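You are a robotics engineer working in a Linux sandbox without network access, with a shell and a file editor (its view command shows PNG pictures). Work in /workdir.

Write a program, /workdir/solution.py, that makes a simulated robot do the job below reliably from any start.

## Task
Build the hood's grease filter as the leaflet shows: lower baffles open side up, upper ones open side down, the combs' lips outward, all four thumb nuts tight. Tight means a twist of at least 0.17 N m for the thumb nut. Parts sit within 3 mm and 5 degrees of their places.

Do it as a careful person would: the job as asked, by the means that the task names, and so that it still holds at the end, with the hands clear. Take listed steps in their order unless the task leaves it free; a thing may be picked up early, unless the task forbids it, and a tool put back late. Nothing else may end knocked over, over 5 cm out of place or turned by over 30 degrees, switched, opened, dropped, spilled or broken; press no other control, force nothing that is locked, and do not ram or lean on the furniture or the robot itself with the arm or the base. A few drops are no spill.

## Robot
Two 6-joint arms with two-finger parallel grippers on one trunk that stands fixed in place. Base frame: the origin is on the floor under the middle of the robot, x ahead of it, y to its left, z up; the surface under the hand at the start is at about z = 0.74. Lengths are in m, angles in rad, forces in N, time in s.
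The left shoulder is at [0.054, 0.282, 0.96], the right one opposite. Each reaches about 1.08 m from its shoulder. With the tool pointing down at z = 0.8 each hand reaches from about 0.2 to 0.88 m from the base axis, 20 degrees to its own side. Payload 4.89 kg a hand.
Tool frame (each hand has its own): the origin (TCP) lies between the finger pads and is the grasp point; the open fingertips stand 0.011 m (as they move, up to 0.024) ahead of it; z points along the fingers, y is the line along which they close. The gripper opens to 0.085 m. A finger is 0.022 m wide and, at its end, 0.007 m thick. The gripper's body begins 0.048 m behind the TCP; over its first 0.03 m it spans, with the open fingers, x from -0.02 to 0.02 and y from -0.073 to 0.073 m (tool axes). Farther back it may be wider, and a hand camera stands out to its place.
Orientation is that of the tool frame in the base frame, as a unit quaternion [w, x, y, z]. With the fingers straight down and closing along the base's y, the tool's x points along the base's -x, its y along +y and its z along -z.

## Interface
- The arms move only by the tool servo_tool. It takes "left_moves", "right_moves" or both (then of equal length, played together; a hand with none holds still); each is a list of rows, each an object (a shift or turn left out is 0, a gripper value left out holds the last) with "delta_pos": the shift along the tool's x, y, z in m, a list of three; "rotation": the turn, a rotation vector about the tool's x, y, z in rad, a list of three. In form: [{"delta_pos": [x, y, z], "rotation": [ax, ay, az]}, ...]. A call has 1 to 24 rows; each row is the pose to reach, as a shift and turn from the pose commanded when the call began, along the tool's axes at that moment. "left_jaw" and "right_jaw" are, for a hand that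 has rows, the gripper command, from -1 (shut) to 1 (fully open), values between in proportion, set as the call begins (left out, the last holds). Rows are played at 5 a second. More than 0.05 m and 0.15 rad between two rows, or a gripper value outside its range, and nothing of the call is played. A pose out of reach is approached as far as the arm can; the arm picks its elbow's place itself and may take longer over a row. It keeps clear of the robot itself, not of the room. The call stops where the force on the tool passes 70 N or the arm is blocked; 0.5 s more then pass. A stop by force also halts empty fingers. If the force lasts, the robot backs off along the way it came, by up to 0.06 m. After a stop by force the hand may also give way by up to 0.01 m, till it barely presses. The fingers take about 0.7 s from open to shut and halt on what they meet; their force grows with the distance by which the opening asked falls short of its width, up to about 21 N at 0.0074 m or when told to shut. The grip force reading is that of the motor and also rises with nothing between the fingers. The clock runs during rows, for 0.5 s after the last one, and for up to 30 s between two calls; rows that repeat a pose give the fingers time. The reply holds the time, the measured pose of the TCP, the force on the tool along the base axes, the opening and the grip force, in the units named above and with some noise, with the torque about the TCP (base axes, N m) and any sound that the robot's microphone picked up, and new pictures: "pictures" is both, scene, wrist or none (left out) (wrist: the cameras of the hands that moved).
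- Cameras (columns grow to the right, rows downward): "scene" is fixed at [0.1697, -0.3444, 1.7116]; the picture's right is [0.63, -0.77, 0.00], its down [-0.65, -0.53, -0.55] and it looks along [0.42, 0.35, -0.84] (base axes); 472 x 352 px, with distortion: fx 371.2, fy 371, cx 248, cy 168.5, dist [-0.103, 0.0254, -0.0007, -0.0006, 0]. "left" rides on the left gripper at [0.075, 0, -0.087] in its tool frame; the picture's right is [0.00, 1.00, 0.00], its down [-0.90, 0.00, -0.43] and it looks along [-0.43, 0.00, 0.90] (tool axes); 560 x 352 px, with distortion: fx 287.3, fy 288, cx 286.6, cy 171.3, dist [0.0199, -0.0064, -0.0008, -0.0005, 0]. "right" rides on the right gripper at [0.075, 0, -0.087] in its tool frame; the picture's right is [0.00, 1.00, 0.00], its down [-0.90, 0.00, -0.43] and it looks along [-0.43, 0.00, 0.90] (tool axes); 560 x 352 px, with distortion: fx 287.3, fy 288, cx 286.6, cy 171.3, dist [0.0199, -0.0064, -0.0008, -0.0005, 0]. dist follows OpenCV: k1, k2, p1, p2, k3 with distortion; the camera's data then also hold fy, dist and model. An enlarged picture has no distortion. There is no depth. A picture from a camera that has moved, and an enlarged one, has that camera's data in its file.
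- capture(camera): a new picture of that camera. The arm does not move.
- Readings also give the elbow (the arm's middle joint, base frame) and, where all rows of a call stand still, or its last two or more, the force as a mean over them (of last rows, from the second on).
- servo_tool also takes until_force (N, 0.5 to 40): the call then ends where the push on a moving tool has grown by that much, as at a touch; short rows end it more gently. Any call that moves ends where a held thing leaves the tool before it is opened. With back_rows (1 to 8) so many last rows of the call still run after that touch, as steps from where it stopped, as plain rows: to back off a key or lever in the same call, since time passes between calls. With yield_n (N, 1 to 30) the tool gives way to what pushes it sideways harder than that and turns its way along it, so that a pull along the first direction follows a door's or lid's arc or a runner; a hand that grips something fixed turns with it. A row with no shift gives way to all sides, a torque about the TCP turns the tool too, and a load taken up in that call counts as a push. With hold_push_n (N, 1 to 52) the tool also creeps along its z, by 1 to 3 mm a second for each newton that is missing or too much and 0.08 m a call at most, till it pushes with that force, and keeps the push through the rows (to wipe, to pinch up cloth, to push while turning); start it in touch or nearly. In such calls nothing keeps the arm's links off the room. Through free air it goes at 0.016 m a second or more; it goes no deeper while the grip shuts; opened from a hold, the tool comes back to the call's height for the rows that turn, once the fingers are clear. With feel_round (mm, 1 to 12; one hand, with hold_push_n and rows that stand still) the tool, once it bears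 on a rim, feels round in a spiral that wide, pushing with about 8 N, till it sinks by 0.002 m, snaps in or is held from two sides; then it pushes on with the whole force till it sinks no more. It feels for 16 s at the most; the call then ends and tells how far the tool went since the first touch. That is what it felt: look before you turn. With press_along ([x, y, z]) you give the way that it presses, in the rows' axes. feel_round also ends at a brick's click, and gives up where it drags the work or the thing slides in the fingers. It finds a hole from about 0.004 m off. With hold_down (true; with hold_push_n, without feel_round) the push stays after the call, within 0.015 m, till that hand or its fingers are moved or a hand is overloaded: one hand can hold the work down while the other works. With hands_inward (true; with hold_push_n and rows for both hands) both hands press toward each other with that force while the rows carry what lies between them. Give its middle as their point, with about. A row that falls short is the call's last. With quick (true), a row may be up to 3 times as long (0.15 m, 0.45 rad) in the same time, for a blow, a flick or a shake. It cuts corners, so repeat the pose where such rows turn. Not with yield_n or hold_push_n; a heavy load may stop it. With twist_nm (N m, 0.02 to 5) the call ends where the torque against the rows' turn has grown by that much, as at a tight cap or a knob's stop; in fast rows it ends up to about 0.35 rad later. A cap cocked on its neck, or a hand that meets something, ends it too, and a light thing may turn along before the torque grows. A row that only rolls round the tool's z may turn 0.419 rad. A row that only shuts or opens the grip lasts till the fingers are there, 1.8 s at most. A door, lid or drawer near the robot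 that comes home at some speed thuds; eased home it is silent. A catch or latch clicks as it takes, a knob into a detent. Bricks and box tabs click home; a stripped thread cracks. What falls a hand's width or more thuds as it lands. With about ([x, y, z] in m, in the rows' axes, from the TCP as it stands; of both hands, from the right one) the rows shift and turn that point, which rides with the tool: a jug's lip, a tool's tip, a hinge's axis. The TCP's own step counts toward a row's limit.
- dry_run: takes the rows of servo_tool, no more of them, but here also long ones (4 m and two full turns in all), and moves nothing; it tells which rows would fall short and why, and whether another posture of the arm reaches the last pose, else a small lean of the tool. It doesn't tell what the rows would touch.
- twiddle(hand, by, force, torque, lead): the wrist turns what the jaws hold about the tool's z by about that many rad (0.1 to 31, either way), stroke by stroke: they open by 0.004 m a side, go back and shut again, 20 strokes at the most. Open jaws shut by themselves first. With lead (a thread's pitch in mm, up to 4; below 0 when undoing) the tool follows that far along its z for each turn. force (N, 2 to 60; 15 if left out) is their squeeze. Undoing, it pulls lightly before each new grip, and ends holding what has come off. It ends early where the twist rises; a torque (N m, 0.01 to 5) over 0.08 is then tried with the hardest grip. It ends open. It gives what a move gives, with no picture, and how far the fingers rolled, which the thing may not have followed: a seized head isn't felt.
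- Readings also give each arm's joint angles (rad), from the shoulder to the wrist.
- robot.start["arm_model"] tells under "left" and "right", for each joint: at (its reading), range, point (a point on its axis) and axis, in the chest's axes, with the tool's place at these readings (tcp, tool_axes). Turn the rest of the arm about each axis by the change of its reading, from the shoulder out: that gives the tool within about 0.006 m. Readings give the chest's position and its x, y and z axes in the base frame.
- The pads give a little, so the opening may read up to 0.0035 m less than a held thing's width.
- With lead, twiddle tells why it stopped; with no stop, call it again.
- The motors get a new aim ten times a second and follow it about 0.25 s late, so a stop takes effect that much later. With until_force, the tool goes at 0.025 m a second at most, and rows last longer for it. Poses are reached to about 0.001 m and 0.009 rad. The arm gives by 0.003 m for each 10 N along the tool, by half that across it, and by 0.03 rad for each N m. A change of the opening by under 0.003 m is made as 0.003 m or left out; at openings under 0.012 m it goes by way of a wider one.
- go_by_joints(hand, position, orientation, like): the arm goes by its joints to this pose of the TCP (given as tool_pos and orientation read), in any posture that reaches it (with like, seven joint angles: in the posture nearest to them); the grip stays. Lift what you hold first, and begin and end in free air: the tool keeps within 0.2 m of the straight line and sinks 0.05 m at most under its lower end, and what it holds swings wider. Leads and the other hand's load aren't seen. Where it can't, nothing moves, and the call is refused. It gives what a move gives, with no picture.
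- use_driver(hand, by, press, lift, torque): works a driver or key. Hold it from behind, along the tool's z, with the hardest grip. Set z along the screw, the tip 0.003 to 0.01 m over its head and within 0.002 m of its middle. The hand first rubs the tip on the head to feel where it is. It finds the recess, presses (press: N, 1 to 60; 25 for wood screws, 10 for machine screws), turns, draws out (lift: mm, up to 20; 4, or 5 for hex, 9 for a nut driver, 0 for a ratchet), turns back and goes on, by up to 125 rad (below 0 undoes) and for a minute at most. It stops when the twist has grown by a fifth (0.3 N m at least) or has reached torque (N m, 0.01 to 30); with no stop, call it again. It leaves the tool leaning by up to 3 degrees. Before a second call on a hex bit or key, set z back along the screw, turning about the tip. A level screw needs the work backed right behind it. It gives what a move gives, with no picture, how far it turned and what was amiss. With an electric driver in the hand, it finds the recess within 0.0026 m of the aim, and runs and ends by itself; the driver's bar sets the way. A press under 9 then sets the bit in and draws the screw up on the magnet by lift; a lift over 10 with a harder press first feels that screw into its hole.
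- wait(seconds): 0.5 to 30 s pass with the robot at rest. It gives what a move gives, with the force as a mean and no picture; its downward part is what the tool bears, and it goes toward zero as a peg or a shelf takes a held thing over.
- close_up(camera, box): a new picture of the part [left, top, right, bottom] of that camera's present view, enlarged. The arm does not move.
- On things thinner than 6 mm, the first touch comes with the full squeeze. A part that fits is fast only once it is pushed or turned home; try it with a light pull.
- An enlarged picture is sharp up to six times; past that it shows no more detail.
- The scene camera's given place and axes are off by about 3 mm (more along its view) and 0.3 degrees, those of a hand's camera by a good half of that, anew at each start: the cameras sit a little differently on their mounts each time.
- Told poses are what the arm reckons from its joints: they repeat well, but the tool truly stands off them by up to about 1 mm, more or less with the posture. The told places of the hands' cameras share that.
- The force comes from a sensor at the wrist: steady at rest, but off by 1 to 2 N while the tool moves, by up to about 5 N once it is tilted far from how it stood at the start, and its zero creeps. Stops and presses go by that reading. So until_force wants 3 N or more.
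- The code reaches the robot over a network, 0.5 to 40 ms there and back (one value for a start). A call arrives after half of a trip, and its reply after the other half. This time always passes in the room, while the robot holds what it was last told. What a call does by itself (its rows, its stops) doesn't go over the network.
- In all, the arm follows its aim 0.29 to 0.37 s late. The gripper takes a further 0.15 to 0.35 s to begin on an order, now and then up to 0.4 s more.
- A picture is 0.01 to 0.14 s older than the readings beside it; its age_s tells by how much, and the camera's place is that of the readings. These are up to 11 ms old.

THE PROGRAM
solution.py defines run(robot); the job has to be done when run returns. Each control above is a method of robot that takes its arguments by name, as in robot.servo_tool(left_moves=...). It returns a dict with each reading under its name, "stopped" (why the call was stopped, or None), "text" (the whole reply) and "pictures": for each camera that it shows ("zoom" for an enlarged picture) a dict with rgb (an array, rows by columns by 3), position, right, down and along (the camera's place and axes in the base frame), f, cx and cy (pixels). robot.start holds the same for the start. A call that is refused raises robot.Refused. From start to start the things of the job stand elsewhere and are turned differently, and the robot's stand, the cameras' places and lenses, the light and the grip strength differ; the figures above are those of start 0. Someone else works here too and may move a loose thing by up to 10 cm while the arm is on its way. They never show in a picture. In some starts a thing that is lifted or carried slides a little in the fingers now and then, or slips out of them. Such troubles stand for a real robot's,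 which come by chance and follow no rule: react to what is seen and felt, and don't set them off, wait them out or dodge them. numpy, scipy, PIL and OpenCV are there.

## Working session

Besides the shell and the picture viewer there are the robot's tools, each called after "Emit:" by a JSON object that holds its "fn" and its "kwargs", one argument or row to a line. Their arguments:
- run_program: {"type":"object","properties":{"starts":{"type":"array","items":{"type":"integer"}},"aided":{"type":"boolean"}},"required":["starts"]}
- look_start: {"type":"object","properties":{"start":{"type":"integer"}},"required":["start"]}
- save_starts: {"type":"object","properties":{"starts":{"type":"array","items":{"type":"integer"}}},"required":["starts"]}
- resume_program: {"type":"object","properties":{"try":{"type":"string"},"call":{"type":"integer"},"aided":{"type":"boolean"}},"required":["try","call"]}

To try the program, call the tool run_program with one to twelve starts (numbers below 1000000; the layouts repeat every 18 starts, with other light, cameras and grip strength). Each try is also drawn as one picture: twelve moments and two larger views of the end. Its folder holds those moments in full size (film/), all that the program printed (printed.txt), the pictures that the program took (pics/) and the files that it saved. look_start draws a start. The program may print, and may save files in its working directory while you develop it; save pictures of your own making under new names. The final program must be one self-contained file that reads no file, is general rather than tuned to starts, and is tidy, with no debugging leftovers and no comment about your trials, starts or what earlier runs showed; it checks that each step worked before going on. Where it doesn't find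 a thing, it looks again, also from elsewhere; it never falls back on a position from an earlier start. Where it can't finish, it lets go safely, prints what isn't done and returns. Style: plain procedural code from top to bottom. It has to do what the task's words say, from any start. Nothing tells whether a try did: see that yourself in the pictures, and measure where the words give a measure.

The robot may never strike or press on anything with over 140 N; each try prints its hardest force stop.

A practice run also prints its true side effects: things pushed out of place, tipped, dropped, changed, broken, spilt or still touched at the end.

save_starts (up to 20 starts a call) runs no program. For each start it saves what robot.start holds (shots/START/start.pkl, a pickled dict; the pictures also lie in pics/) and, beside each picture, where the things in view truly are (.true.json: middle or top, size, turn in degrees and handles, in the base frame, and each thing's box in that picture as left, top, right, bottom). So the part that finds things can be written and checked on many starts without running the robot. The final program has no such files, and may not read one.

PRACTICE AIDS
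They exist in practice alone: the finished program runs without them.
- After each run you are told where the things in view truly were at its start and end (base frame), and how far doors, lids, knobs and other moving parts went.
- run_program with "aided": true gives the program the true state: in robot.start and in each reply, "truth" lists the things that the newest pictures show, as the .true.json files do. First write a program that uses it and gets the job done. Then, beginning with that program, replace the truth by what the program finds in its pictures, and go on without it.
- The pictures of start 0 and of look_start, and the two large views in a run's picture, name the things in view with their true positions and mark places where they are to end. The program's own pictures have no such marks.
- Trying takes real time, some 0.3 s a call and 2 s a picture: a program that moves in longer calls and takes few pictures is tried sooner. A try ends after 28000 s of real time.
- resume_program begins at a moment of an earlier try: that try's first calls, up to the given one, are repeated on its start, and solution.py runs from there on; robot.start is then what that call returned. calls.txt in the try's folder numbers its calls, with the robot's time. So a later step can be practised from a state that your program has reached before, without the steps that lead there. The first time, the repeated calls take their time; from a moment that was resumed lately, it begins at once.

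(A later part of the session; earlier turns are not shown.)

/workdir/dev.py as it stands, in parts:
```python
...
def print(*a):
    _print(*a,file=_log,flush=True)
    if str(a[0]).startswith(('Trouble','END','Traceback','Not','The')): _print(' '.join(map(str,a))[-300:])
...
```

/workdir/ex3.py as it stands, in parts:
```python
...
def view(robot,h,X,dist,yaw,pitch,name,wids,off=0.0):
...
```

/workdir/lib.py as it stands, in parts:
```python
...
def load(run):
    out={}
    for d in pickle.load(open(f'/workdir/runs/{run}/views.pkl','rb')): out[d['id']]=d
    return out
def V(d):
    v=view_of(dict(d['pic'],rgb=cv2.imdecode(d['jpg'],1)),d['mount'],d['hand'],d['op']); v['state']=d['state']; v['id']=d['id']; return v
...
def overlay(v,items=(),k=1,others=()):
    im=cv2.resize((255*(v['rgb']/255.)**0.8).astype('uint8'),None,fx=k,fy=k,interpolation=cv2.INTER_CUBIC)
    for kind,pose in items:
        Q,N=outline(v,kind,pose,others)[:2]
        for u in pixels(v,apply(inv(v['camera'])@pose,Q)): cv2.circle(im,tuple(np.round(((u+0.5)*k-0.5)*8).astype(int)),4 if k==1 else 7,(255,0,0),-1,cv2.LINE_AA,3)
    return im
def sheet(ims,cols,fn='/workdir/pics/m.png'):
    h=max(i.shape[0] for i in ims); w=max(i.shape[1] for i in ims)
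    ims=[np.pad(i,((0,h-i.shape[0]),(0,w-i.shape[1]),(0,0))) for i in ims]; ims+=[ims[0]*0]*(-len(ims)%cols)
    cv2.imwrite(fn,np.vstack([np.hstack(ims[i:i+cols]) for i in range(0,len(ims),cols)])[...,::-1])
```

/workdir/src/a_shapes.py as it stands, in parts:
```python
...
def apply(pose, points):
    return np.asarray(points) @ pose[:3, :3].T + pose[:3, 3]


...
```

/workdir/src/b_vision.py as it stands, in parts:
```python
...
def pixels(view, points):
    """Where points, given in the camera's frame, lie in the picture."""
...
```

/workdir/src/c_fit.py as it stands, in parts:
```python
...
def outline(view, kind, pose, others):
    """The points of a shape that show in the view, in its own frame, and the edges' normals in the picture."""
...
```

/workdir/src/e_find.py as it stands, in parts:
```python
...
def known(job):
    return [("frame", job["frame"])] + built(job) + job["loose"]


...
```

```bash
cd /workdir; cat src/f_job.py
```

```text
# ---------------------------------------------------------------- handling the parts

# For each kind: its width between the fingers, where they take it (along, across), and how far down their tips go.
# A baffle is taken off its middle so that its end shows in the hand's camera.
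GRIPS = {
    "lower baffle": (0.030, 0.016, 0, 0.005),
    "upper baffle": (0.030, 0.016, 0, 0.004),
    "comb": (0.0256, 0, 0.0018, 0.002),
    "rail": (0.022, 0, 0, 0.001),
    "handle": (0.014, 0, 0, 0.022),
    "nut": (0.0246, 0, 0, 0.0075),
}
STUD_TIP = 0.061
# How far the hand may lean near the bench: with its camera below it, and with its camera above it.
LEANS = (-0.26, 1.08)
TWIST = 0.24


def upright(pose):
    return pose[2, 2] > 0.85


def grip_on(kind, turn):
    """The hand's pose in the frame of a part that it holds."""
    width, along, across, tips = GRIPS[kind]
    return shift(0, across, tips + tip_depth(width), yaw=turn) @ shift(-along)


def room_for(job, pose, gap):
    """How far the gripper at this pose stays from the things that are known."""
    points = np.vstack([apply(inv(pose @ DOWN) @ other, SHAPES[kind]["points"]) for kind, other in known(job)])
    return heights_over(gripper_faces(gap), points).max(2).min()


def can_reach(job, hand, pose, limit=REACH):
    return stretch(job, hand, pose) < limit and abs(heading(pose)) < WRIST_TURN


def grasps(job, kind, pose):
    """Ways to take the part, the best first: each the hand's pose and the part's pose in the hand."""
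    if kind == "nut" and not upright(pose):
        head, axis = (pose @ NUT_MIDDLE)[:3, 3], pose[:3, 2]
        tilt, toward = np.arccos(axis[2]), np.arctan2(axis[1], axis[0]) if axis[2] > -0.9 else np.pi
        pose = shift(*head, pitch=tilt, yaw=toward) @ inv(NUT_MIDDLE)
        back = shift(z=tip_depth(GRIPS[kind][0]) - 0.001 - 0.004 * np.sin(tilt))
        hands = [shift(*head, pitch=LEANS[0], yaw=toward + turn) @ back for turn in (np.pi, 0)]
        return [(grasp, inv(grasp) @ pose) for grasp in hands]
    if kind == "nut":
        options = [(shift(*pose[:3, 3], yaw=yaw) @ grip_on(kind, 0), inv(grip_on(kind, 0)))
                   for yaw in np.linspace(-1.5, 1.5, 11)]
        return sorted(options, key=lambda way: 0.002 * abs(heading(way[0])) - min(room_for(job, way[0], 0.035), 0.012))
    roll, pitch, yaw = Rotation.from_matrix(pose[:3, :3]).as_euler("xyz")
    pose = shift(*pose[:3, 3], roll * (abs(roll) > 0.1), pitch * (abs(pitch) > 0.02), yaw)
    options = [(pose @ grip_on(kind, turn), inv(grip_on(kind, turn))) for turn in (0, np.pi)]
    return sorted(options, key=lambda way: abs(heading(way[0])))


def targets(job, hand, kind, held):
    """The free places that this hand can bring its part to, in order, each with the part's pose in the frame."""
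    found = []
    for number in free_places(job, kind) if upright(held) else []:
        turns = [0] if kind == "comb" else np.arange(4) * np.pi / 2 if kind == "nut" else [0, np.pi]
        seats = [PLACES[kind][number] @ shift(yaw=turn) for turn in turns]
        seat = min(seats, key=lambda seat: abs(heading(job["frame"] @ seat @ inv(held))))
        if can_reach(job, hand, job["frame"] @ seat @ inv(held)):
            found.append((number, seat))
    return found


def plan_grasp(job, kind, pose):
    """The hand and grasp for a part: one that gets it to a free place if there is any, else one that lifts it."""
    options = [(hand, grasp, held) for grasp, held in grasps(job, kind, pose) for hand in HANDS
               if can_reach(job, hand, grasp, REACH + 0.025)]
    if not options:
        raise Trouble(f"a {kind} lies out of reach")
    return min(options, key=lambda way: (not targets(job, way[0], kind, way[2]), way[0] != nearer_hand(job, pose)))


def see_held(job, hand, views, spread=GRIPPED):
    """Measure how the part sits in the fingers: it stays put in the views while its background shifts."""
    kind, held = job["held"][hand]
    views = [dict(view, camera=inv(view["hand"]) @ view["camera"], hand=np.eye(4)) for view in views]
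    held, support = locate(views, kind, held, spread)
    if support < 0.45:
        raise Trouble(f"the {kind} does not show in the fingers as it should")
    job["held"][hand] = kind, held
    return held


def pick(job, hand, kind, grasp, held):
    width = GRIPS[kind][0]
    travel(job, hand, grasp @ shift(z=0.035), width + 0.011)
    if lower(job, hand, grasp, 4, 0.005) > 0.003:
        raise Trouble(f"the fingers met something above the {kind}")
    set_jaw(job, hand, 0)
    if not -0.005 < opening(job, hand) - width < 0.002:
        raise Trouble(f"the fingers shut to {opening(job, hand):.4f} m, which is no {kind}")
    job["held"][hand] = kind, shift(z=grasp[2, 3] - hand_pose(job, hand)[2, 3]) @ held
    move(job, hand, raised(grasp, 0.04), step=0.015)
    see_held(job, hand, [take_view(job, hand)], (0.0005,) + GRIPPED[1:])


def let_go(job, hand):
    """Open just enough to clear the part and rise."""
    kind, _ = job["held"].pop(hand)
    set_jaw(job, hand, GRIPS[kind][0] + 0.008)
    move(job, hand, raised(hand_pose(job, hand), 0.05), step=0.02)


def put_aside(job, hand):
    """Set the held part down on the bare bench, where both hands reach it; a nut is stood up as far as it goes."""
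    kind, held = job["held"][hand]
    side = 1 if hand == "left" else -1
    if kind == "nut":
        pose = shift(pitch=np.clip(np.arctan2(-held[0, 2] + 1e-6, held[2, 2]), *LEANS), yaw=side * np.pi / 2) @ held
    else:
        pose = level(shift(yaw=-side * np.pi / 2) @ held)
    points = np.vstack([apply(other_pose, SHAPES[other]["points"]) for other, other_pose in known(job)])
    point = max(job["bare"], key=lambda point: min((np.abs(points - point)[:, :2] - (0.06, 0.16)).max(1).min(), 0))
    pose[:3, 3] = 0
    pose[:3, 3] = point - (0, 0, apply(pose, SHAPES[kind]["points"])[:, 2].min())
    travel(job, hand, raised(pose, 0.03) @ inv(held))
    lower(job, hand, raised(pose, -0.002) @ inv(held), 4)
    let_go(job, hand)
    job["loose"].insert(0, (kind, pose))


def see_frame(job, views, others):
    guess = raised(job["frame"], TABLE - job["frame"][2, 3])
    pose, support = locate(views, "frame", guess, SLID, others)
    if support < 0.45:
        raise Trouble("the frame is not where it was")
    job["frame"] = level(pose)


def overlook(job, hand, over):
    """A pose at the same height and heading from which the camera sees one whole side of the frame."""
    turn = heading(inv(job["frame"]) @ over)
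    pose = job["frame"] @ shift(yaw=turn) @ shift(-0.076 if abs(np.cos(turn)) > 0.7 else -0.033)
    return drawn_in(job, hand, rigid(over[:3, :3], [pose[0, 3], pose[1, 3], over[2, 3]]), REACH)


def line_up(job, hand, seat):
    """Hold the part over its place and judge part and frame in the same pictures; returns the hand's goal."""
    for _ in range(4):
        kind, before = job["held"][hand]
        over = raised(job["frame"] @ seat, STUD_TIP + 0.02 - seat[2, 3]) @ inv(before)
        views = []
        for pose in (overlook(job, hand, over), over):
            travel(job, hand, pose)
            views.append(take_view(job, hand))
        held = see_held(job, hand, views)
        see_frame(job, [dict(view, holds=[(kind, view["hand"] @ held)]) for view in views], built(job))
        goal = job["frame"] @ seat @ inv(held)
        if norm(goal[:2, 3] - over[:2, 3]) < 0.003 and norm(as_vector(inv(before) @ held)[3:5]) < 0.04:
            return goal
    raise Trouble(f"the {kind} would not stay lined up")


def seat_part(job, hand, seat):
    kind = job["held"][hand][0]
    entry = 0.02 if "baffle" in kind else STUD_TIP + 0.005 - seat[2, 3]
    for _ in range(2):
        goal = line_up(job, hand, seat)
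        move(job, hand, raised(goal, STUD_TIP + 0.012 - seat[2, 3]), raised(goal, entry), step=0.015)
        settle_at(job, hand, raised(goal, entry))
        short = lower(job, hand, raised(goal, -0.0005))
        if short < 0.0025:
            let_go(job, hand)
            return
        move(job, hand, raised(goal, STUD_TIP + 0.02 - seat[2, 3]), step=0.01)
    raise Trouble(f"the {kind} stopped {short:.3f} m above its place")


def tighten(job, hand):
    """Turn the nut between the fingers till it is tight; returns by how much, or raises if it never gets so."""
    turned = 0.0
    while turned < 70:
        reply = noted(job, job["robot"].twiddle(hand=hand, by=31, lead=1.0, torque=TWIST))
        turned += max(abs(reply["fingers rolled"]), 1)
        if reply["stopped"]:
            break
    if "torque asked" not in (reply["stopped"] or ""):
        raise Trouble(f"the nut did not get tight: {reply['stopped'] or 'it turns on and on'}")
    return turned


def screw_on(job, hand, seat):
    for _ in range(3):
        goal = line_up(job, hand, seat)
        start = raised(goal, STUD_TIP + 0.004 - seat[2, 3])
        move(job, hand, raised(start, 0.008), start, step=0.01)
        settle_at(job, hand, start)
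        if 0.002 < lower(job, hand, goal, 4, 0.002) < 0.0085:
            job["held"].pop(hand)
            job["lost"] = "nut", job["frame"] @ seat
            tighten(job, hand)
            move(job, hand, raised(hand_pose(job, hand), 0.05), step=0.02)
            return
        move(job, hand, raised(start, 0.016), step=0.01)
    raise Trouble("the nut did not go onto its stud")


def overview(job, hand):
    """A picture of the whole filter, kept to tell later what has changed."""
    view = view_from(job, hand, job["frame"][:3, 3], 0.28, crosswise(job["frame"]))
    job["overview"] = hand, view
    return view


def is_seated(job, views, kind, number):
    place = job["frame"] @ PLACES[kind][number]
    pose, support = locate(views, kind, place, SEATED, built(job))
    error = as_vector(inv(place) @ pose)
    return support > 0.45 and norm(error[:3]) < 0.003 and norm(error[3:]) < 0.07


def check_seat(job, hand, kind, number):
    view = overview(job, hand)
    see_frame(job, [view], built(job) + [(kind, job["frame"] @ PLACES[kind][number])])
    if not is_seated(job, [view], kind, number):
        raise Trouble(f"the {kind} does not show in its place")


def add_part(job, kind):
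    """Fetch one loose part of this kind and put it into the filter, or a step nearer to it."""
    if missing(job, kind) == len(free_places(job, kind)):
        search_bench(job)
    index = next((i for i, (other, _) in enumerate(job["loose"]) if other == kind), None)
    if index is None:
        raise Trouble(f"no loose {kind} was found")
    _, pose = job["loose"].pop(index)
    job["lost"] = kind, pose
    pose = look_closely(job, plan_grasp(job, kind, pose)[0], kind, pose)
    if pose is None:
        raise Trouble(f"the {kind} is not where it was")
    hand, grasp, held = plan_grasp(job, kind, pose)
    pick(job, hand, kind, grasp, held)
    places = targets(job, hand, kind, job["held"][hand][1])
    if not places:
        put_aside(job, hand)
        return
    number, seat = places[0]
    (screw_on if kind == "nut" else seat_part)(job, hand, seat)
    job["lost"] = kind, job["frame"] @ seat
    check_seat(job, hand, kind, number)
    job["placed"].append((kind, number))


def recover(job):
    """After a trouble: empty the hands, then look for the part that was being handled."""
    for hand in HANDS:
        if hand in job["held"]:
            kind, held = job["held"][hand]
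            if opening(job, hand) > GRIPS[kind][0] - 0.005:
                put_aside(job, hand)
            else:
                job["lost"] = kind, hand_pose(job, hand) @ job["held"].pop(hand)[1]
        if hand_pose(job, hand)[2, 3] < TABLE + 0.14:
            set_jaw(job, hand, opening(job, hand) + 0.008)
            move(job, hand, raised(hand_pose(job, hand), 0.05), step=0.02)
    search_near(job, job["lost"][1])


def new_job(robot):
    bases = {hand: np.array(robot.start["chest position"][:2]) + robot.start["arm_model"][hand]["point"][0][:2]
             for hand in HANDS}
    return {"robot": robot, "now": dict(robot.start), "bases": bases, "mount": {hand: np.eye(4) for hand in HANDS},
            "frame": None, "loose": [], "placed": [], "held": {}}


def build(job):
    troubles = 0
    for kind in PLACES:
        while free_places(job, kind):
            try:
                add_part(job, kind)
            except Trouble as trouble:
                print("Trouble:", trouble)
                troubles += 1
                if troubles > 5:
                    return
                recover(job)


def run(robot):
    job = new_job(robot)
    start_looking(job)
    build(job)
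    for hand in HANDS:
        park(job, hand)
```

```bash
cd /workdir; cat dev.py res.py lg.sh sv.py lib.py; sed -n 1,60p t_asm.py; cat ex8.py
```

```text
# ================= development hooks
import pickle as _pk, time as _tm
np.set_printoptions(precision=1,suppress=True,linewidth=170)
_log=open('log.txt','w'); _print=print
def print(*a):
    _print(*a,file=_log,flush=True)
    if str(a[0]).startswith(('Trouble','END','Traceback','Not','The')): _print(' '.join(map(str,a))[-300:])
_L={'views':[],'n':0,'job':None}
def _s(p):
    v=np.r_[p[:3,3]*1000,np.degrees(Rotation.from_matrix(p[:3,:3]).as_euler('xyz'))]; return '['+' '.join('%.1f'%x for x in v)+']'
def _wrap(name,after=None,before=None):
    f=globals()[name]
    def g(*a,**k):
        if before: before(*a,**k)
        r=f(*a,**k)
        if after: after(r,*a,**k)
        return r
    globals()[name]=g
def _noted(r,job,reply):
    _L['n']+=1
    if reply.get('stopped'): print('   #%d t%.0f STOP'%(_L['n'],reply['t']),reply['stopped'][:150])
    for l in reply.get('text','').split('\n'):
        if any(w in l.lower() for w in('sound','heard','thud','click','crack')): print('   #%d SOUND'%_L['n'],l[:150])
_wrap('noted',_noted)
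_vo=view_of
def view_of(picture,mount,hp,op):
    v=_vo(picture,mount,hp,op); _L['n']+=1; v['id']=_L['n']
    job=_L['job']
    if job:
        pic={k:x for k,x in picture.items() if k!='rgb'}
        _L['views'].append(dict(id=v['id'],pic=pic,jpg=cv2.imencode('.png',picture['rgb'])[1],mount=mount,hand=hp,op=op,state={k:_pk.loads(_pk.dumps(x)) for k,x in job.items() if k not in('robot','now','overview')}))
    return v
def _nj(r,robot): _L['job']=r
if 'RESUME' in globals():
    _nj0=new_job
    def new_job(robot):
        global RESUME
        RESUME=RESUME[min(RESUME,key=lambda t:abs(t-robot.start['t']))]
        robot.start.setdefault('arm_model',{h:{'point':[[0.06,s*0.42,0]]} for h,s in(('left',1),('right',-1))}); robot.start.setdefault('chest position',[0,0,0.96])
        job=_nj0(robot); job['now'].update(RESUME[2]); job['now'].update(robot.start); return job
_wrap('new_job',_nj)
_last={}
def _loc(r,views,kind,*a,**k): _last[kind]=r
_wrap('locate',_loc)
_wrap('calibrate',lambda r,job,hand,v:print('cal',hand,r,'mount',_s(job['mount'][hand]),'frame',_s(job['frame'])))
def _ex(r,v,kind,g): print(' ' if _L['job'].get('bare') is not None else '~','  #%d examine'%v[-1]['id'],kind,'->',r[0],_s(r[1]),'%.2f'%r[2])
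_wrap('examine',_ex)
_wrap('take_stock',lambda r,job,*a:print('stock',{k:sum(o==k for o,_ in job['loose']) for k in PLACES}))
_ST={}
def _ap(job,kind):
    print('== #%d t%.0f'%(_L['n'],job['now']['t']),kind,len(job['placed']))
    _ST[_L['n']]=(_pk.dumps(dict({k:x for k,x in job.items() if k not in('robot','now','overview')},overview_id=(job['overview'][0],job['overview'][1]['id']) if 'overview' in job else None)),{k:x for k,x in job['now'].items() if k.startswith(('left_','right_')) or k=='t'})
_wrap('add_part',before=_ap)
_wrap('recover',before=lambda job:_ap(job,'RECOVER'))
_wrap('pick',lambda r,job,hand,*a:print('  picked',hand,'w %.1f'%(1000*opening(job,hand)),'f',job['now'][hand+'_finger_force'],'F',job['now'][hand+'_contact_force']))
def _try(name,rep):
    f=globals()[name]
    def g(*a,**k):
        try: return f(*a,**k)
        finally: rep(*a,**k)
    globals()[name]=g
def _sh(job,hand,view,*a):
    k=job['held'][hand][0]; print('  #%d held'%view[-1]['id'],_s(_last[k][0]),'%.2f'%_last[k][1])
_try('see_held',_sh)
_try('see_frame',lambda job,view,*a:print('  #%d frame'%view[-1]['id'],_s(_last['frame'][0]),'%.2f'%_last['frame'][1]))
_try('is_seated',lambda job,v,kind,n:print('  seat',kind,n,_s(inv(job['frame']@PLACES[kind][n])@_last[kind][0]),'%.2f'%_last[kind][1]))
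_wrap('lower',lambda r,job,hand,*a,**k:print('  #%d lower short %.1f'%(_L['n'],r*1000),'F',job['now'][hand+'_contact_force']))
_wrap('tighten',lambda r,job,hand:print('  #%d tight after %.1f'%(_L['n'],r),'z %.1f'%(1000*hand_pose(job,hand)[2,3])))
_wrap('put_aside',lambda r,job,hand,*a:print('  aside',_s(job['loose'][0][1])))
_run=run
if 'RESUME' in globals():
    def start_looking(job):
        import base64
        job.update(_pk.loads(base64.b64decode(RESUME[1]))); _L['n']=RESUME[0]
        if 'ov' in job:
            h,d=job.pop('ov'); job['overview']=h,dict(_vo(dict(d['pic'],rgb=cv2.imdecode(d['jpg'],1)),d['mount'],d['hand'],d['op']),id=d['id'])
def run(robot):
    t0=_tm.time()
    try: _run(robot)
    except Exception as e:
        import traceback; print(traceback.format_exc()[-900:])
    finally:
        job=_L['job']
        _pk.dump(_L['views'],open('views.pkl','wb'))
        _ST[_L['n']]=(_pk.dumps(dict({k:x for k,x in job.items() if k not in('robot','now','overview')},overview_id=(job['overview'][0],job['overview'][1]['id']) if 'overview' in job else None)),{k:x for k,x in job['now'].items() if k.startswith(('left_','right_')) or k=='t'}); _pk.dump(_ST,open('states.pkl','wb'))
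        print('END calls',_L['n'],'placed',len(job['placed']),'t %.0f'%job['now']['t'],'real %.0f'%(_tm.time()-t0))
# res.py run:call [run:call ...] [extra.py]
import sys,pickle,base64,os
R={}
for a in sys.argv[1:]:
    if a.endswith('.py'): continue
    run,n=a.split(':'); n=int(n)
    st,now=pickle.load(open(f'runs/{run}/states.pkl','rb'))[n]
    d=pickle.loads(st); ov=d.pop('overview_id',None)
    if ov:
        v=[x for x in pickle.load(open(f'runs/{run}/views.pkl','rb')) if x['id']==ov[1]]
        if v: v[0].pop('state'); d['ov']=(ov[0],v[0])
        else:
            import re
            src=open(f'runs/{run}/solution.py').read(); old=eval(re.search(r'^RESUME=(.*)$',src,re.M)[1])
            d['ov']=[o for o in (pickle.loads(base64.b64decode(x[1])).get('ov') for x in old.values()) if o and o[1]['id']==ov[1]][0]
    R[now['t']]=(n,base64.b64encode(pickle.dumps(d)).decode(),now)
open('resume_state.txt','w').write(f'\nRESUME={R!r}\n')
os.system('./mk.sh resume_state.txt dev.py '+' '.join(a for a in sys.argv[1:] if a.endswith('.py')))
#!/bin/sh
# lg.sh run from to : log between calls
awk -v a=$2 -v b=${3:-99999} '/^== #/{n=substr($2,2)+0} n>=a&&n<=b&&!/^~/' runs/$1/log.txt | sed 's/stopped in row/row/; s/the force on the tool changed by as much as was asked.*/touch/; s/; the commanded.*//' | cut -c1-130
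# sv.py run id[:kind] ... : show views
from lib import *
run=sys.argv[1]; D=load(run); ims=[]
for a in sys.argv[2:]:
    v=V(D[int(a)]); im=overlay(v)
    im=cv2.resize(im,(560,352)) if im.shape[1]!=560 else im
    cv2.putText(im,a,(5,18),0,0.6,(255,255,0),2); ims.append(im)
sheet(ims,min(3,len(ims)) if len(ims)!=4 else 2)
import pickle,sys,json,time,glob,os
exec(''.join(open(f).read() for f in sorted(glob.glob('/workdir/src/*.py'))))
np.set_printoptions(precision=2,suppress=True,linewidth=170)
def load(run):
    out={}
    for d in pickle.load(open(f'/workdir/runs/{run}/views.pkl','rb')): out[d['id']]=d
    return out
def V(d):
    v=view_of(dict(d['pic'],rgb=cv2.imdecode(d['jpg'],1)),d['mount'],d['hand'],d['op']); v['state']=d['state']; v['id']=d['id']; return v
def S(p):
    v=np.r_[p[:3,3]*1000,np.degrees(Rotation.from_matrix(p[:3,:3]).as_euler('xyz'))]; return '['+' '.join('%.1f'%x for x in v)+']'
def P(x,y,z,r=0,p=0,w=0): return shift(x/1000,y/1000,z/1000,*np.radians([r,p,w]))
def overlay(v,items=(),k=1,others=()):
    im=cv2.resize((255*(v['rgb']/255.)**0.8).astype('uint8'),None,fx=k,fy=k,interpolation=cv2.INTER_CUBIC)
    for kind,pose in items:
        Q,N=outline(v,kind,pose,others)[:2]
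        for u in pixels(v,apply(inv(v['camera'])@pose,Q)): cv2.circle(im,tuple(np.round(((u+0.5)*k-0.5)*8).astype(int)),4 if k==1 else 7,(255,0,0),-1,cv2.LINE_AA,3)
    return im
def sheet(ims,cols,fn='/workdir/pics/m.png'):
    h=max(i.shape[0] for i in ims); w=max(i.shape[1] for i in ims)
    ims=[np.pad(i,((0,h-i.shape[0]),(0,w-i.shape[1]),(0,0))) for i in ims]; ims+=[ims[0]*0]*(-len(ims)%cols)
    cv2.imwrite(fn,np.vstack([np.hstack(ims[i:i+cols]) for i in range(0,len(ims),cols)])[...,::-1])
from lib import *
def joined(parts):
    return {"points": np.vstack([apply(pose, SHAPES[k]["points"]) for k,pose in parts]),
            "ways": np.vstack([SHAPES[k]["ways"]@pose[:3,:3].T for k,pose in parts]),
            "bulge": np.concatenate([SHAPES[k]["bulge"] for k,pose in parts]),
            "faces": np.vstack([SHAPES[k]["faces"]@inv(pose) for k,pose in parts])}
out=[]; rng=np.random.default_rng(0)
sp=(0.004,0.004,0.0015,0.001,0.001,0.015)
def fit(views,st,g):
    p,s=locate(views,'filter',g,sp)
    p2,s2,_=refine(views,'frame',p,p,(0.0005,0.0005,0.0005,0.0005,0.0005,0.003),[(k,p@PLACES[k][n]) for k,n in st['placed']])
    return p,s,p2,s2
for run in sys.argv[1:]:
  D=load(run)
  ids=[int(l.split()[0][1:]) for l in open(f'runs/{run}/log.txt') if ' frame [' in l and l.startswith('  #')]
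  for i in ids:
    st=D[i]['state']
    if not st['held']: continue
    hand,(k,h)=list(st['held'].items())[0]
    views=[V(D[j]) for j in sorted(D) if i-3<=j<=i][-2:]
    for w in views: w['holds']=[(k,w['hand']@h)]
    SHAPES['filter']=joined([('frame',np.eye(4))]+[(kk,PLACES[kk][n]) for kk,n in st['placed']])
    g=st['frame']
    a=fit(views,st,g); b=fit(views[1:],st,g)
    an=rng.uniform(0,6.28); w=g@shift(*(rng.uniform(0.015,0.05)*np.array([np.cos(an),np.sin(an)])),yaw=rng.normal()*0.05)
    c=fit(views,st,w)
    seatpt=inv(a[2])@views[1]['hand']@h
    e=lambda p:norm((p@seatpt-a[2]@seatpt)[:2,3])*1000
    out.append((k,len(st['placed']),a[1],a[3],e(a[0]),b[1],b[3],e(b[0]),e(b[2]),c[1],c[3],e(c[2])))
pickle.dump(out,open(f'o_{sys.argv[1]}.pkl','wb'))

def build(job):
    robot=job['robot']
    if job['now']['t']>1000:
        kind='nut'; job['placed'].append(('nut',1)); job['frame']=shift(0.5805,0.0844,0.7404,yaw=np.radians(172.0))
    else: kind='handle'
    i=next(i for i,(o,_) in enumerate(job['loose']) if o==kind); _,pose=job['loose'].pop(i)
    pose=look_closely(job,plan_grasp(job,kind,pose)[0],kind,pose)
    hand,grasp,held=plan_grasp(job,kind,pose); pick(job,hand,kind,grasp,held)
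    number,seat=targets(job,hand,kind,job['held'][hand][1])[0]
    for dx,dy in ((0,0),(2,0),(-3,0),(0,2.5),(-2,-3)):
        goal=line_up(job,hand,seat); g=goal@shift(dx/1000,dy/1000)
        start=raised(g,STUD_TIP+0.004-seat[2,3])
        move(job,hand,raised(start,0.008),start,step=0.01); settle_at(job,hand,start)
        sh=lower(job,hand,raised(g,-0.003),4,0.002); t=job['now']['t']
        r=noted(job,robot.servo_tool(**{hand+'_moves':[{}]*2},hold_push_n=5,feel_round=5))
        _print(dx,dy,'short %.1f'%(sh*1000-3),'->',(inv(goal)@hand_pose(job,hand))[:3,3]*1000,'dt %.1f'%(r['t']-t),r[hand+'_contact_force'],r['stopped'],[l[:200] for l in r['text'].split('\n') if not l.startswith(('left','right','chest','t:','stopped'))],_s(job['frame']),_s(job['held'][hand][1]))
        move(job,hand,raised(hand_pose(job,hand),0.03),step=0.01)
```

View /workdir/start0/pics/000_scene.png

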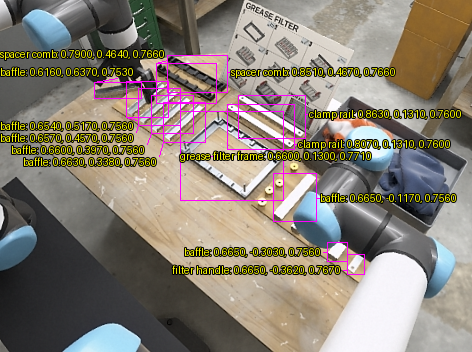

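```bash
cd /workdir; ls runs | tail -30; ls runs/017_start7; ls runs/017_start7/film; nproc; free -g; df -h /workdir | tail -1; cat runs/017_start7/printed.txt | head -30
```

```text
009_start7
009_start8
009_start9
010_start0
011_start0
011_start14
011_start16
011_start2
012_start0
012_start14
012_start16
012_start3
013_start3
014_start3
015_start3
016_start3
017_start1
017_start10
017_start11
017_start12
017_start15
017_start2
017_start4
017_start5
017_start6
017_start7
017_start8
017_start9
018_start3
019_start5
calls.txt
film
film.png
log.txt
pics
printed.txt
solution.py
states.pkl
views.pkl
00_0s.png
01_44s.png
02_116s.png
03_169s.png
04_240s.png
05_342s.png
06_425s.png
07_588s.png
08_868s.png
09_1139s.png
10_1376s.png
11_1605s.png
2
               total        used        free      shared  buff/cache   available
Mem:               3           0           3           0           0           3
Swap:              0           0           0
/dev/vda        252G  3.4G   78G   5% /
Trouble: the lower baffle stopped 0.005 m above its place
END calls 553 placed 19 t 1605 real 1707
```

View /workdir/runs/017_start7/film.png

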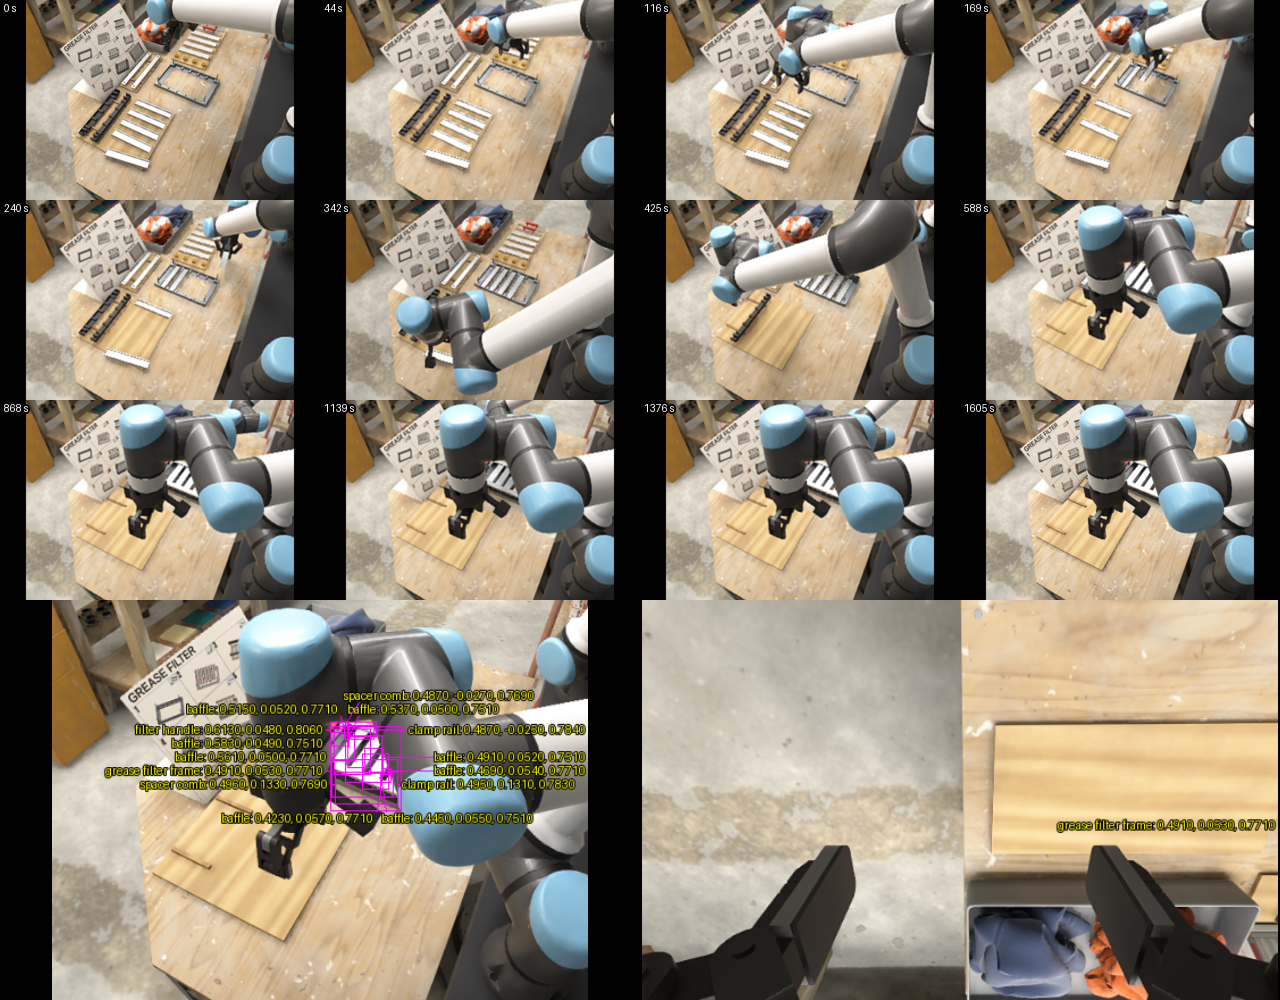

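```bash
cd /workdir; head -8 runs/017_start7/log.txt | cut -c1-150; ./lg.sh 017_start7 0 110 | head -50; ./lg.sh 017_start7 430 | head -50; for s in 1 15 2 4 5 6 8 9 10 11 12; do echo "--- $s"; cat runs/017_start$s/printed.txt | cut -c1-160; done
```

```text
cal left True mount [-0.9 -0.6 -0.1 0.1 0.1 -0.0] frame [491.4 53.1 739.7 0.0 0.0 177.1]
cal right True mount [-1.0 0.5 3.6 0.1 -0.1 0.1] frame [492.1 53.9 741.3 0.0 0.0 177.1]
~   #20 examine comb -> comb [699.9 395.4 754.9 -0.4 -0.1 90.0] 0.72
~   #24 examine comb -> comb [757.3 395.3 755.0 -1.0 0.1 -90.0] 0.75
~   #16 examine comb -> comb [986.3 -425.4 756.1 -0.6 1.0 -89.3] 0.22
~   #9 examine comb -> comb [791.6 -520.5 753.1 4.2 -3.4 -176.5] 0.17
~   #13 examine handle -> handle [545.2 -463.0 747.9 1.0 0.2 -0.1] 0.75
~   #13 examine handle -> handle [545.0 -408.6 748.6 0.7 0.3 -0.1] 0.78
cal left True mount [-0.9 -0.6 -0.1 0.1 0.1 -0.0] frame [491.4 53.1 739.7 0.0 0.0 177.1]
cal right True mount [-1.0 0.5 3.6 0.1 -0.1 0.1] frame [492.1 53.9 741.3 0.0 0.0 177.1]
stock {'lower baffle': 5, 'comb': 2, 'upper baffle': 4, 'rail': 2, 'handle': 2, 'nut': 4}
== #46 t113 lower baffle 0
    #50 examine lower baffle -> lower baffle [564.6 335.8 746.6 0.3 -0.3 -0.1] 0.72
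  #52 lower short -0.8 F [-0.2, -0.5, 1.0]
  #55 held [16.3 -0.2 -29.5 0.1 0.1 0.3] 0.84
  picked left w 29.9 f 22.3 F [0.0, 0.2, -0.5]
  #59 held [16.1 0.4 -30.2 0.4 0.4 0.2] 0.67
  #59 frame [491.3 53.2 739.8 -0.0 0.1 177.1] 0.75
  #65 lower short -0.1 F [0.1, -0.2, 0.2]
  #69 frame [491.3 53.2 739.4 0.0 0.0 177.1] 0.73
  seat lower baffle 0 [-0.2 -0.5 -0.3 -0.3 0.2 -0.1] 0.64
== #69 t149 lower baffle 1
    #73 examine lower baffle -> lower baffle [564.8 455.9 746.3 0.4 -0.3 -0.1] 0.69
  #75 lower short -0.1 F [0.1, -0.2, -0.2]
  #78 held [16.5 -0.3 -30.1 -0.0 -0.1 -0.0] 0.83
  picked left w 29.9 f 22.9 F [-0.1, 0.2, -0.8]
  #82 held [16.1 0.2 -30.4 0.1 -0.4 -0.1] 0.63
  #82 frame [491.2 53.2 739.7 0.0 0.0 177.1] 0.73
  #88 lower short -0.7 F [-0.1, -0.5, -0.1]
  #92 frame [491.4 53.0 739.6 0.0 0.0 177.2] 0.70
  seat lower baffle 1 [0.3 -0.1 -0.2 -0.3 0.0 -0.0] 0.62
== #92 t185 lower baffle 2
    #97 examine lower baffle -> lower baffle [564.9 395.3 747.0 -0.4 -0.1 0.0] 0.77
  #99 lower short -0.3 F [0.2, -0.3, 0.8]
  #102 held [16.1 -0.4 -30.6 -0.1 -0.1 0.0] 0.86
  picked left w 29.9 f 22.5 F [-0.3, -0.3, -0.9]
  #106 held [16.8 -0.7 -24.6 -0.2 -0.0 -0.0] 0.69
  #106 frame [491.5 53.3 739.7 -0.0 -0.0 177.2] 0.73
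   #112 t219 STOP row 8 (left hand): touch
  #112 lower short 4.2 F [0.9, -1.2, 0.8]
  #117 held [16.2 -1.0 -23.9 0.2 0.7 0.0] 0.65
  #117 frame [491.7 53.4 739.9 -0.0 0.0 177.2] 0.68
   #123 t232 STOP row 8 (left hand): touch
  #123 lower short 4.8 F [0.2, -0.9, 1.2]
Trouble: the lower baffle stopped 0.005 m above its place
== #441 t776 nut 15
    #445 examine nut -> nut [465.2 -101.3 749.9 0.1 1.9 0.0] 0.48
  #447 lower short 0.4 F [0.4, -0.6, 0.8]
  #450 held [0.2 0.0 -32.3 0.0 0.6 -0.0] 0.64
  picked right w 23.1 f 22.5 F [0.5, -1.0, -0.8]
  #454 held [1.3 0.1 -34.1 -0.0 0.0 0.0] 0.74
  #454 frame [492.8 53.6 740.9 -0.0 -0.0 177.1] 0.67
   #460 t804 STOP row 7 (right hand): touch
  #460 lower short 6.2 F [0.9, 0.3, 1.0]
   #463 t977 STOP the twist at the wrist rose to the torque asked for
  #463 tight after 38.5 z 828.2
  #466 frame [492.5 53.8 740.0 -0.0 0.0 177.3] 0.59
  seat nut 0 [1.7 -0.4 0.8 0.0 0.2 0.0] 0.76
== #466 t982 nut 16
    #470 examine nut -> nut [624.8 -101.0 749.0 1.5 1.3 0.0] 0.51
  #472 lower short -0.0 F [0.8, -0.7, 0.7]
  #475 held [0.3 0.4 -31.2 -0.1 1.0 -0.0] 0.71
  picked right w 23.1 f 22.7 F [-0.5, -0.1, -0.6]
  #479 held [2.0 0.2 -32.9 0.0 0.0 0.0] 0.74
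  #479 frame [492.0 53.2 740.4 0.0 -0.0 177.0] 0.73
   #485 t1012 STOP row 6 (right hand): touch
  #485 lower short 6.6 F [0.9, -0.2, 0.8]
   #488 t1177 STOP the twist at the wrist rose to the torque asked for
  #488 tight after 38.6 z 825.8
  #491 frame [492.4 53.6 740.0 -0.0 0.0 177.1] 0.65
  seat nut 1 [-0.4 -0.5 0.6 0.0 0.1 -0.0] 0.83
== #491 t1183 nut 17
    #495 examine nut -> nut [571.6 -101.5 749.4 -0.7 1.2 -0.0] 0.48
  #497 lower short -0.1 F [0.1, -0.4, 0.0]
  #500 held [0.2 0.1 -31.8 -0.0 0.7 -0.0] 0.74
  picked right w 23.1 f 22.8 F [-0.1, -0.4, -2.0]
  #504 held [1.6 0.2 -33.1 0.0 0.0 -0.0] 0.72
  #504 frame [492.4 53.4 740.4 0.0 -0.0 177.0] 0.76
   #510 t1212 STOP row 7 (right hand): touch
  #510 lower short 6.4 F [0.9, -0.1, 1.0]
   #513 t1376 STOP the twist at the wrist rose to the torque asked for
  #513 tight after 38.4 z 826.9
  #516 frame [492.1 54.0 740.1 -0.0 0.0 177.1] 0.62
  seat nut 2 [0.6 -0.5 0.7 0.0 0.1 -0.0] 0.87
== #516 t1382 nut 18
    #520 examine nut -> nut [519.3 -101.1 748.8 1.0 0.3 0.0] 0.47
  #522 lower short -0.0 F [1.0, -0.7, 0.3]
  #525 held [0.1 -0.4 -31.9 0.1 0.4 0.0] 0.72
  picked right w 24.4 f 22.9 F [-0.3, -0.1, -1.0]
  #529 held [0.8 0.1 -32.7 0.0 0.4 0.0] 0.74
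  #529 frame [492.0 54.3 740.1 -0.0 0.0 177.0] 0.69
   #535 t1412 STOP row 5 (right hand): touch
  #535 lower short 10.7 F [1.1, -0.5, 0.8]
  #540 held [0.8 0.2 -32.9 0.0 0.1 0.0] 0.72
  #540 frame [492.1 54.1 740.1 -0.0 0.0 177.1] 0.74
--- 1
Trouble: the nut did not get tight: the grip shut on nothing
Trouble: the nut did not get tight: it turns on and on
Trouble: the left arm stopped in row 2 (left hand): the force on the tool passed its limit at 73 N (the readings are from after the stop); the commanded pose is
Trouble: the nut is not where it was
Trouble: the nut is not where it was
Trouble: the nut is not where it was
END calls 538 placed 16 t 1597 real 1683
--- 15
Trouble: the lower baffle stopped 0.005 m above its place
Trouble: the handle does not show in its place
Trouble: the handle stopped 0.014 m above its place
Trouble: the frame is not where it was
Trouble: the handle stopped 0.018 m above its place
Trouble: the frame is not where it was
END calls 587 placed 13 t 1007 real 1006
--- 2
Trouble: the fingers shut to 0.0000 m, which is no lower baffle
Trouble: the nut did not go onto its stud
Trouble: the nut did not get tight: it turns too hard, or the strokes slip, at about 0.21 N m
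Trouble: the right arm stopped in row 4 (right hand): the held thing left the tool; the commanded pose is now the measured one
Trouble: the nut does not show in its place
Trouble: no loose nut was found
END calls 626 placed 17 t 1721 real 1839
--- 4
Trouble: the fingers shut to 0.0022 m, which is no lower baffle
Trouble: the nut did not get tight: the grip shut on nothing
Trouble: the fingers met something above the nut
Trouble: the fingers met something above the nut
Trouble: the fingers met something above the nut
Trouble: the fingers met something above the nut
END calls 581 placed 18 t 1466 real 1559
--- 5
Trouble: the handle stopped 0.015 m above its place
Trouble: the handle stopped 0.003 m above its place
Trouble: the handle stopped 0.006 m above its place
Trouble: the handle stopped 0.016 m above its place
Trouble: the handle stopped 0.003 m above its place
Trouble: the handle stopped 0.003 m above its place
END calls 630 placed 14 t 1067 real 1040
--- 6
Trouble: the fingers met something above the upper baffle
Trouble: the fingers met something above the upper baffle
Trouble: the fingers met something above the upper baffle
Trouble: the fingers met something above the upper baffle
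Trouble: the fingers met something above the upper baffle
Trouble: the fingers met something above the upper baffle
END calls 317 placed 9 t 563 real 594
--- 8
Trouble: the lower baffle stopped 0.005 m above its place
Trouble: the fingers shut to 0.0000 m, which is no lower baffle
Trouble: the lower baffle stopped 0.005 m above its place
Trouble: the nut is not where it was
Trouble: the nut did not get tight: the grip shut on nothing
Trouble: the nut is not where it was
END calls 605 placed 17 t 1327 real 1367
--- 9
Trouble: the fingers shut to 0.0019 m, which is no lower baffle
Trouble: the fingers met something above the lower baffle
Trouble: the fingers met something above the lower baffle
Trouble: the fingers met something above the lower baffle
Trouble: the left arm stopped in row 9 (left hand): the held thing left the tool; the commanded pose is now the measured one
Trouble: no loose lower baffle was found
END calls 231 placed 4 t 436 real 502
--- 10
Trouble: the left arm stopped in row 4 (left hand): the held thing left the tool; the commanded pose is now the measured one
Trouble: the frame is not where it was
END calls 564 placed 19 t 1558 real 1675
--- 11
Trouble: the fingers shut to 0.0000 m, which is no lower baffle
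Trouble: no loose nut was found
Trouble: the nut did not go onto its stud
END calls 602 placed 19 t 1647 real 1689
--- 12
Trouble: the right arm stopped in row 4 (right hand): the held thing left the tool; the commanded pose is now the measured one
Trouble: the nut did not go onto its stud
Trouble: the nut is not where it was
Trouble: the nut is not where it was
Trouble: the nut is not where it was
Trouble: the nut is not where it was
END calls 564 placed 17 t 1234 real 1266
```

```bash
cd /workdir; cp -r src src_v1; cp dev.py dev_v1.py; ./lg.sh 017_start9 160 | head -30; cat > t_strange.py <<'E'
from lib import *
def edges_of(view):
    dx, dy = (cv2.Sobel(view["tone"], cv2.CV_32F, *order) / 8 for order in ((1, 0), (0, 1)))
    xx, xy, yy = (dx * dx).sum(2), (dx * dy).sum(2), (dy * dy).sum(2)
    angle = np.arctan2(2 * xy, xx - yy) / 2
    strength = np.sqrt((xx + yy + np.hypot(xx - yy, 2 * xy)) / 2)
    slopes = [(16 * strength * part(angle)).astype(np.int16) for part in (np.cos, np.sin)]
    return cv2.Canny(*slopes, 16 * view["faint"], 24 * view["faint"], L2gradient=True) > 0, angle, strength
from scipy.spatial import cKDTree
def strange(view, things):
    e,a,s=edges_of(view)
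    W=[];N=[]
    for i,(k,p) in enumerate(things):
        q,n=outline(view,k,p,things[:i]+things[i+1:])
        W.append(pixels(view,apply(inv(view['camera'])@p,q))); N.append(n)
    W=np.vstack(W);N=np.vstack(N)
    v,u=np.nonzero(e)
    uv=np.c_[u,v]
    d,idx=cKDTree(W).query(uv,12)
    off=uv[:,None]-W[idx]; n=N[idx]
    dirn=np.c_[np.cos(a[v,u]),np.sin(a[v,u])]
    ex=((d<6)&(np.abs((off*n).sum(2))<2)&(np.abs((n*dirn[:,None]).sum(2))>0.9)).any(1)
    out=e.copy(); out[v[ex],u[ex]]=False
    return e,out,s
D=load('017_start9'); ims=[]
for i in (179,181,204):
    v=V(D[i]); st=v['state']; t=time.time()
    e,o,s=strange(v,known(st)); print(time.time()-t,v['faint'])
    ims+= [overlay(v), np.dstack([o*np.clip(s*12,60,255),e*90,e*90]).astype('uint8')]
sheet(ims,2)
E
python3 t_strange.py
```

```text
== #165 t305 lower baffle 3
    #169 examine lower baffle -> lower baffle [688.8 431.9 745.5 0.1 -0.1 -0.8] 0.73
  #171 lower short 0.4 F [0.1, -0.1, 0.5]
  #174 held [16.6 -0.1 -30.1 0.2 -0.2 0.0] 0.82
  picked left w 30.0 f 25.2 F [0.3, -0.1, -0.8]
   #175 t325 STOP row 9 (left hand): the held thing left the tool
Trouble: the left arm row 9 (left hand): the held thing left the tool
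== #175 t325 RECOVER 3
stock {'lower baffle': 1, 'comb': 2, 'upper baffle': 4, 'rail': 2, 'handle': 2, 'nut': 4}
== #181 t332 lower baffle 3
    #185 examine lower baffle -> lower baffle [664.8 383.5 745.6 0.1 -0.1 -0.8] 0.72
  #187 lower short -0.6 F [-0.1, -0.1, 0.1]
  #190 held [16.8 -0.1 -30.8 0.2 -0.1 -0.0] 0.84
  picked left w 30.0 f 24.9 F [0.3, 0.0, -0.9]
  #194 held [16.7 0.1 -30.5 0.4 0.3 0.0] 0.78
  #194 frame [583.0 142.7 739.2 -0.0 -0.0 89.5] 0.76
  #200 lower short 0.6 F [0.1, 0.1, -0.3]
  #204 frame [583.5 142.5 739.4 0.0 -0.0 89.5] 0.75
  seat lower baffle 3 [0.2 0.2 -0.9 -0.3 -0.1 0.0] 0.70
== #204 t368 lower baffle 4
    #228 examine comb -> comb [799.8 445.1 754.5 -0.1 -0.2 89.9] 0.79
    #222 examine comb -> comb [858.0 444.9 754.3 0.7 0.3 -90.0] 0.78
    #220 examine comb -> comb [1061.1 -373.4 749.1 2.3 -3.2 -92.4] 0.23
    #209 examine comb -> comb [901.7 -464.4 754.3 -0.8 1.6 3.5] 0.22
    #215 examine handle -> handle [656.2 -357.5 749.4 1.3 0.1 0.1] 0.80
    #215 examine handle -> handle [608.5 -421.6 748.7 -0.5 0.1 -1.1] 0.78
    #215 examine rail -> rail [806.8 130.3 755.0 -1.8 -0.2 90.0] 0.74
    #213 examine rail -> rail [863.5 130.3 753.9 -3.7 0.3 90.0] 0.82
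    #207 examine rail -> rail [659.3 -301.0 751.2 5.3 0.7 0.1] 0.36
    #207 examine rail -> rail [660.7 -236.4 748.3 6.1 2.0 1.0] 0.31
0.1343386173248291 3.3072960853576663
0.1392378807067871 4.068137741088868
0.13405299186706543 3.7883708953857425
```

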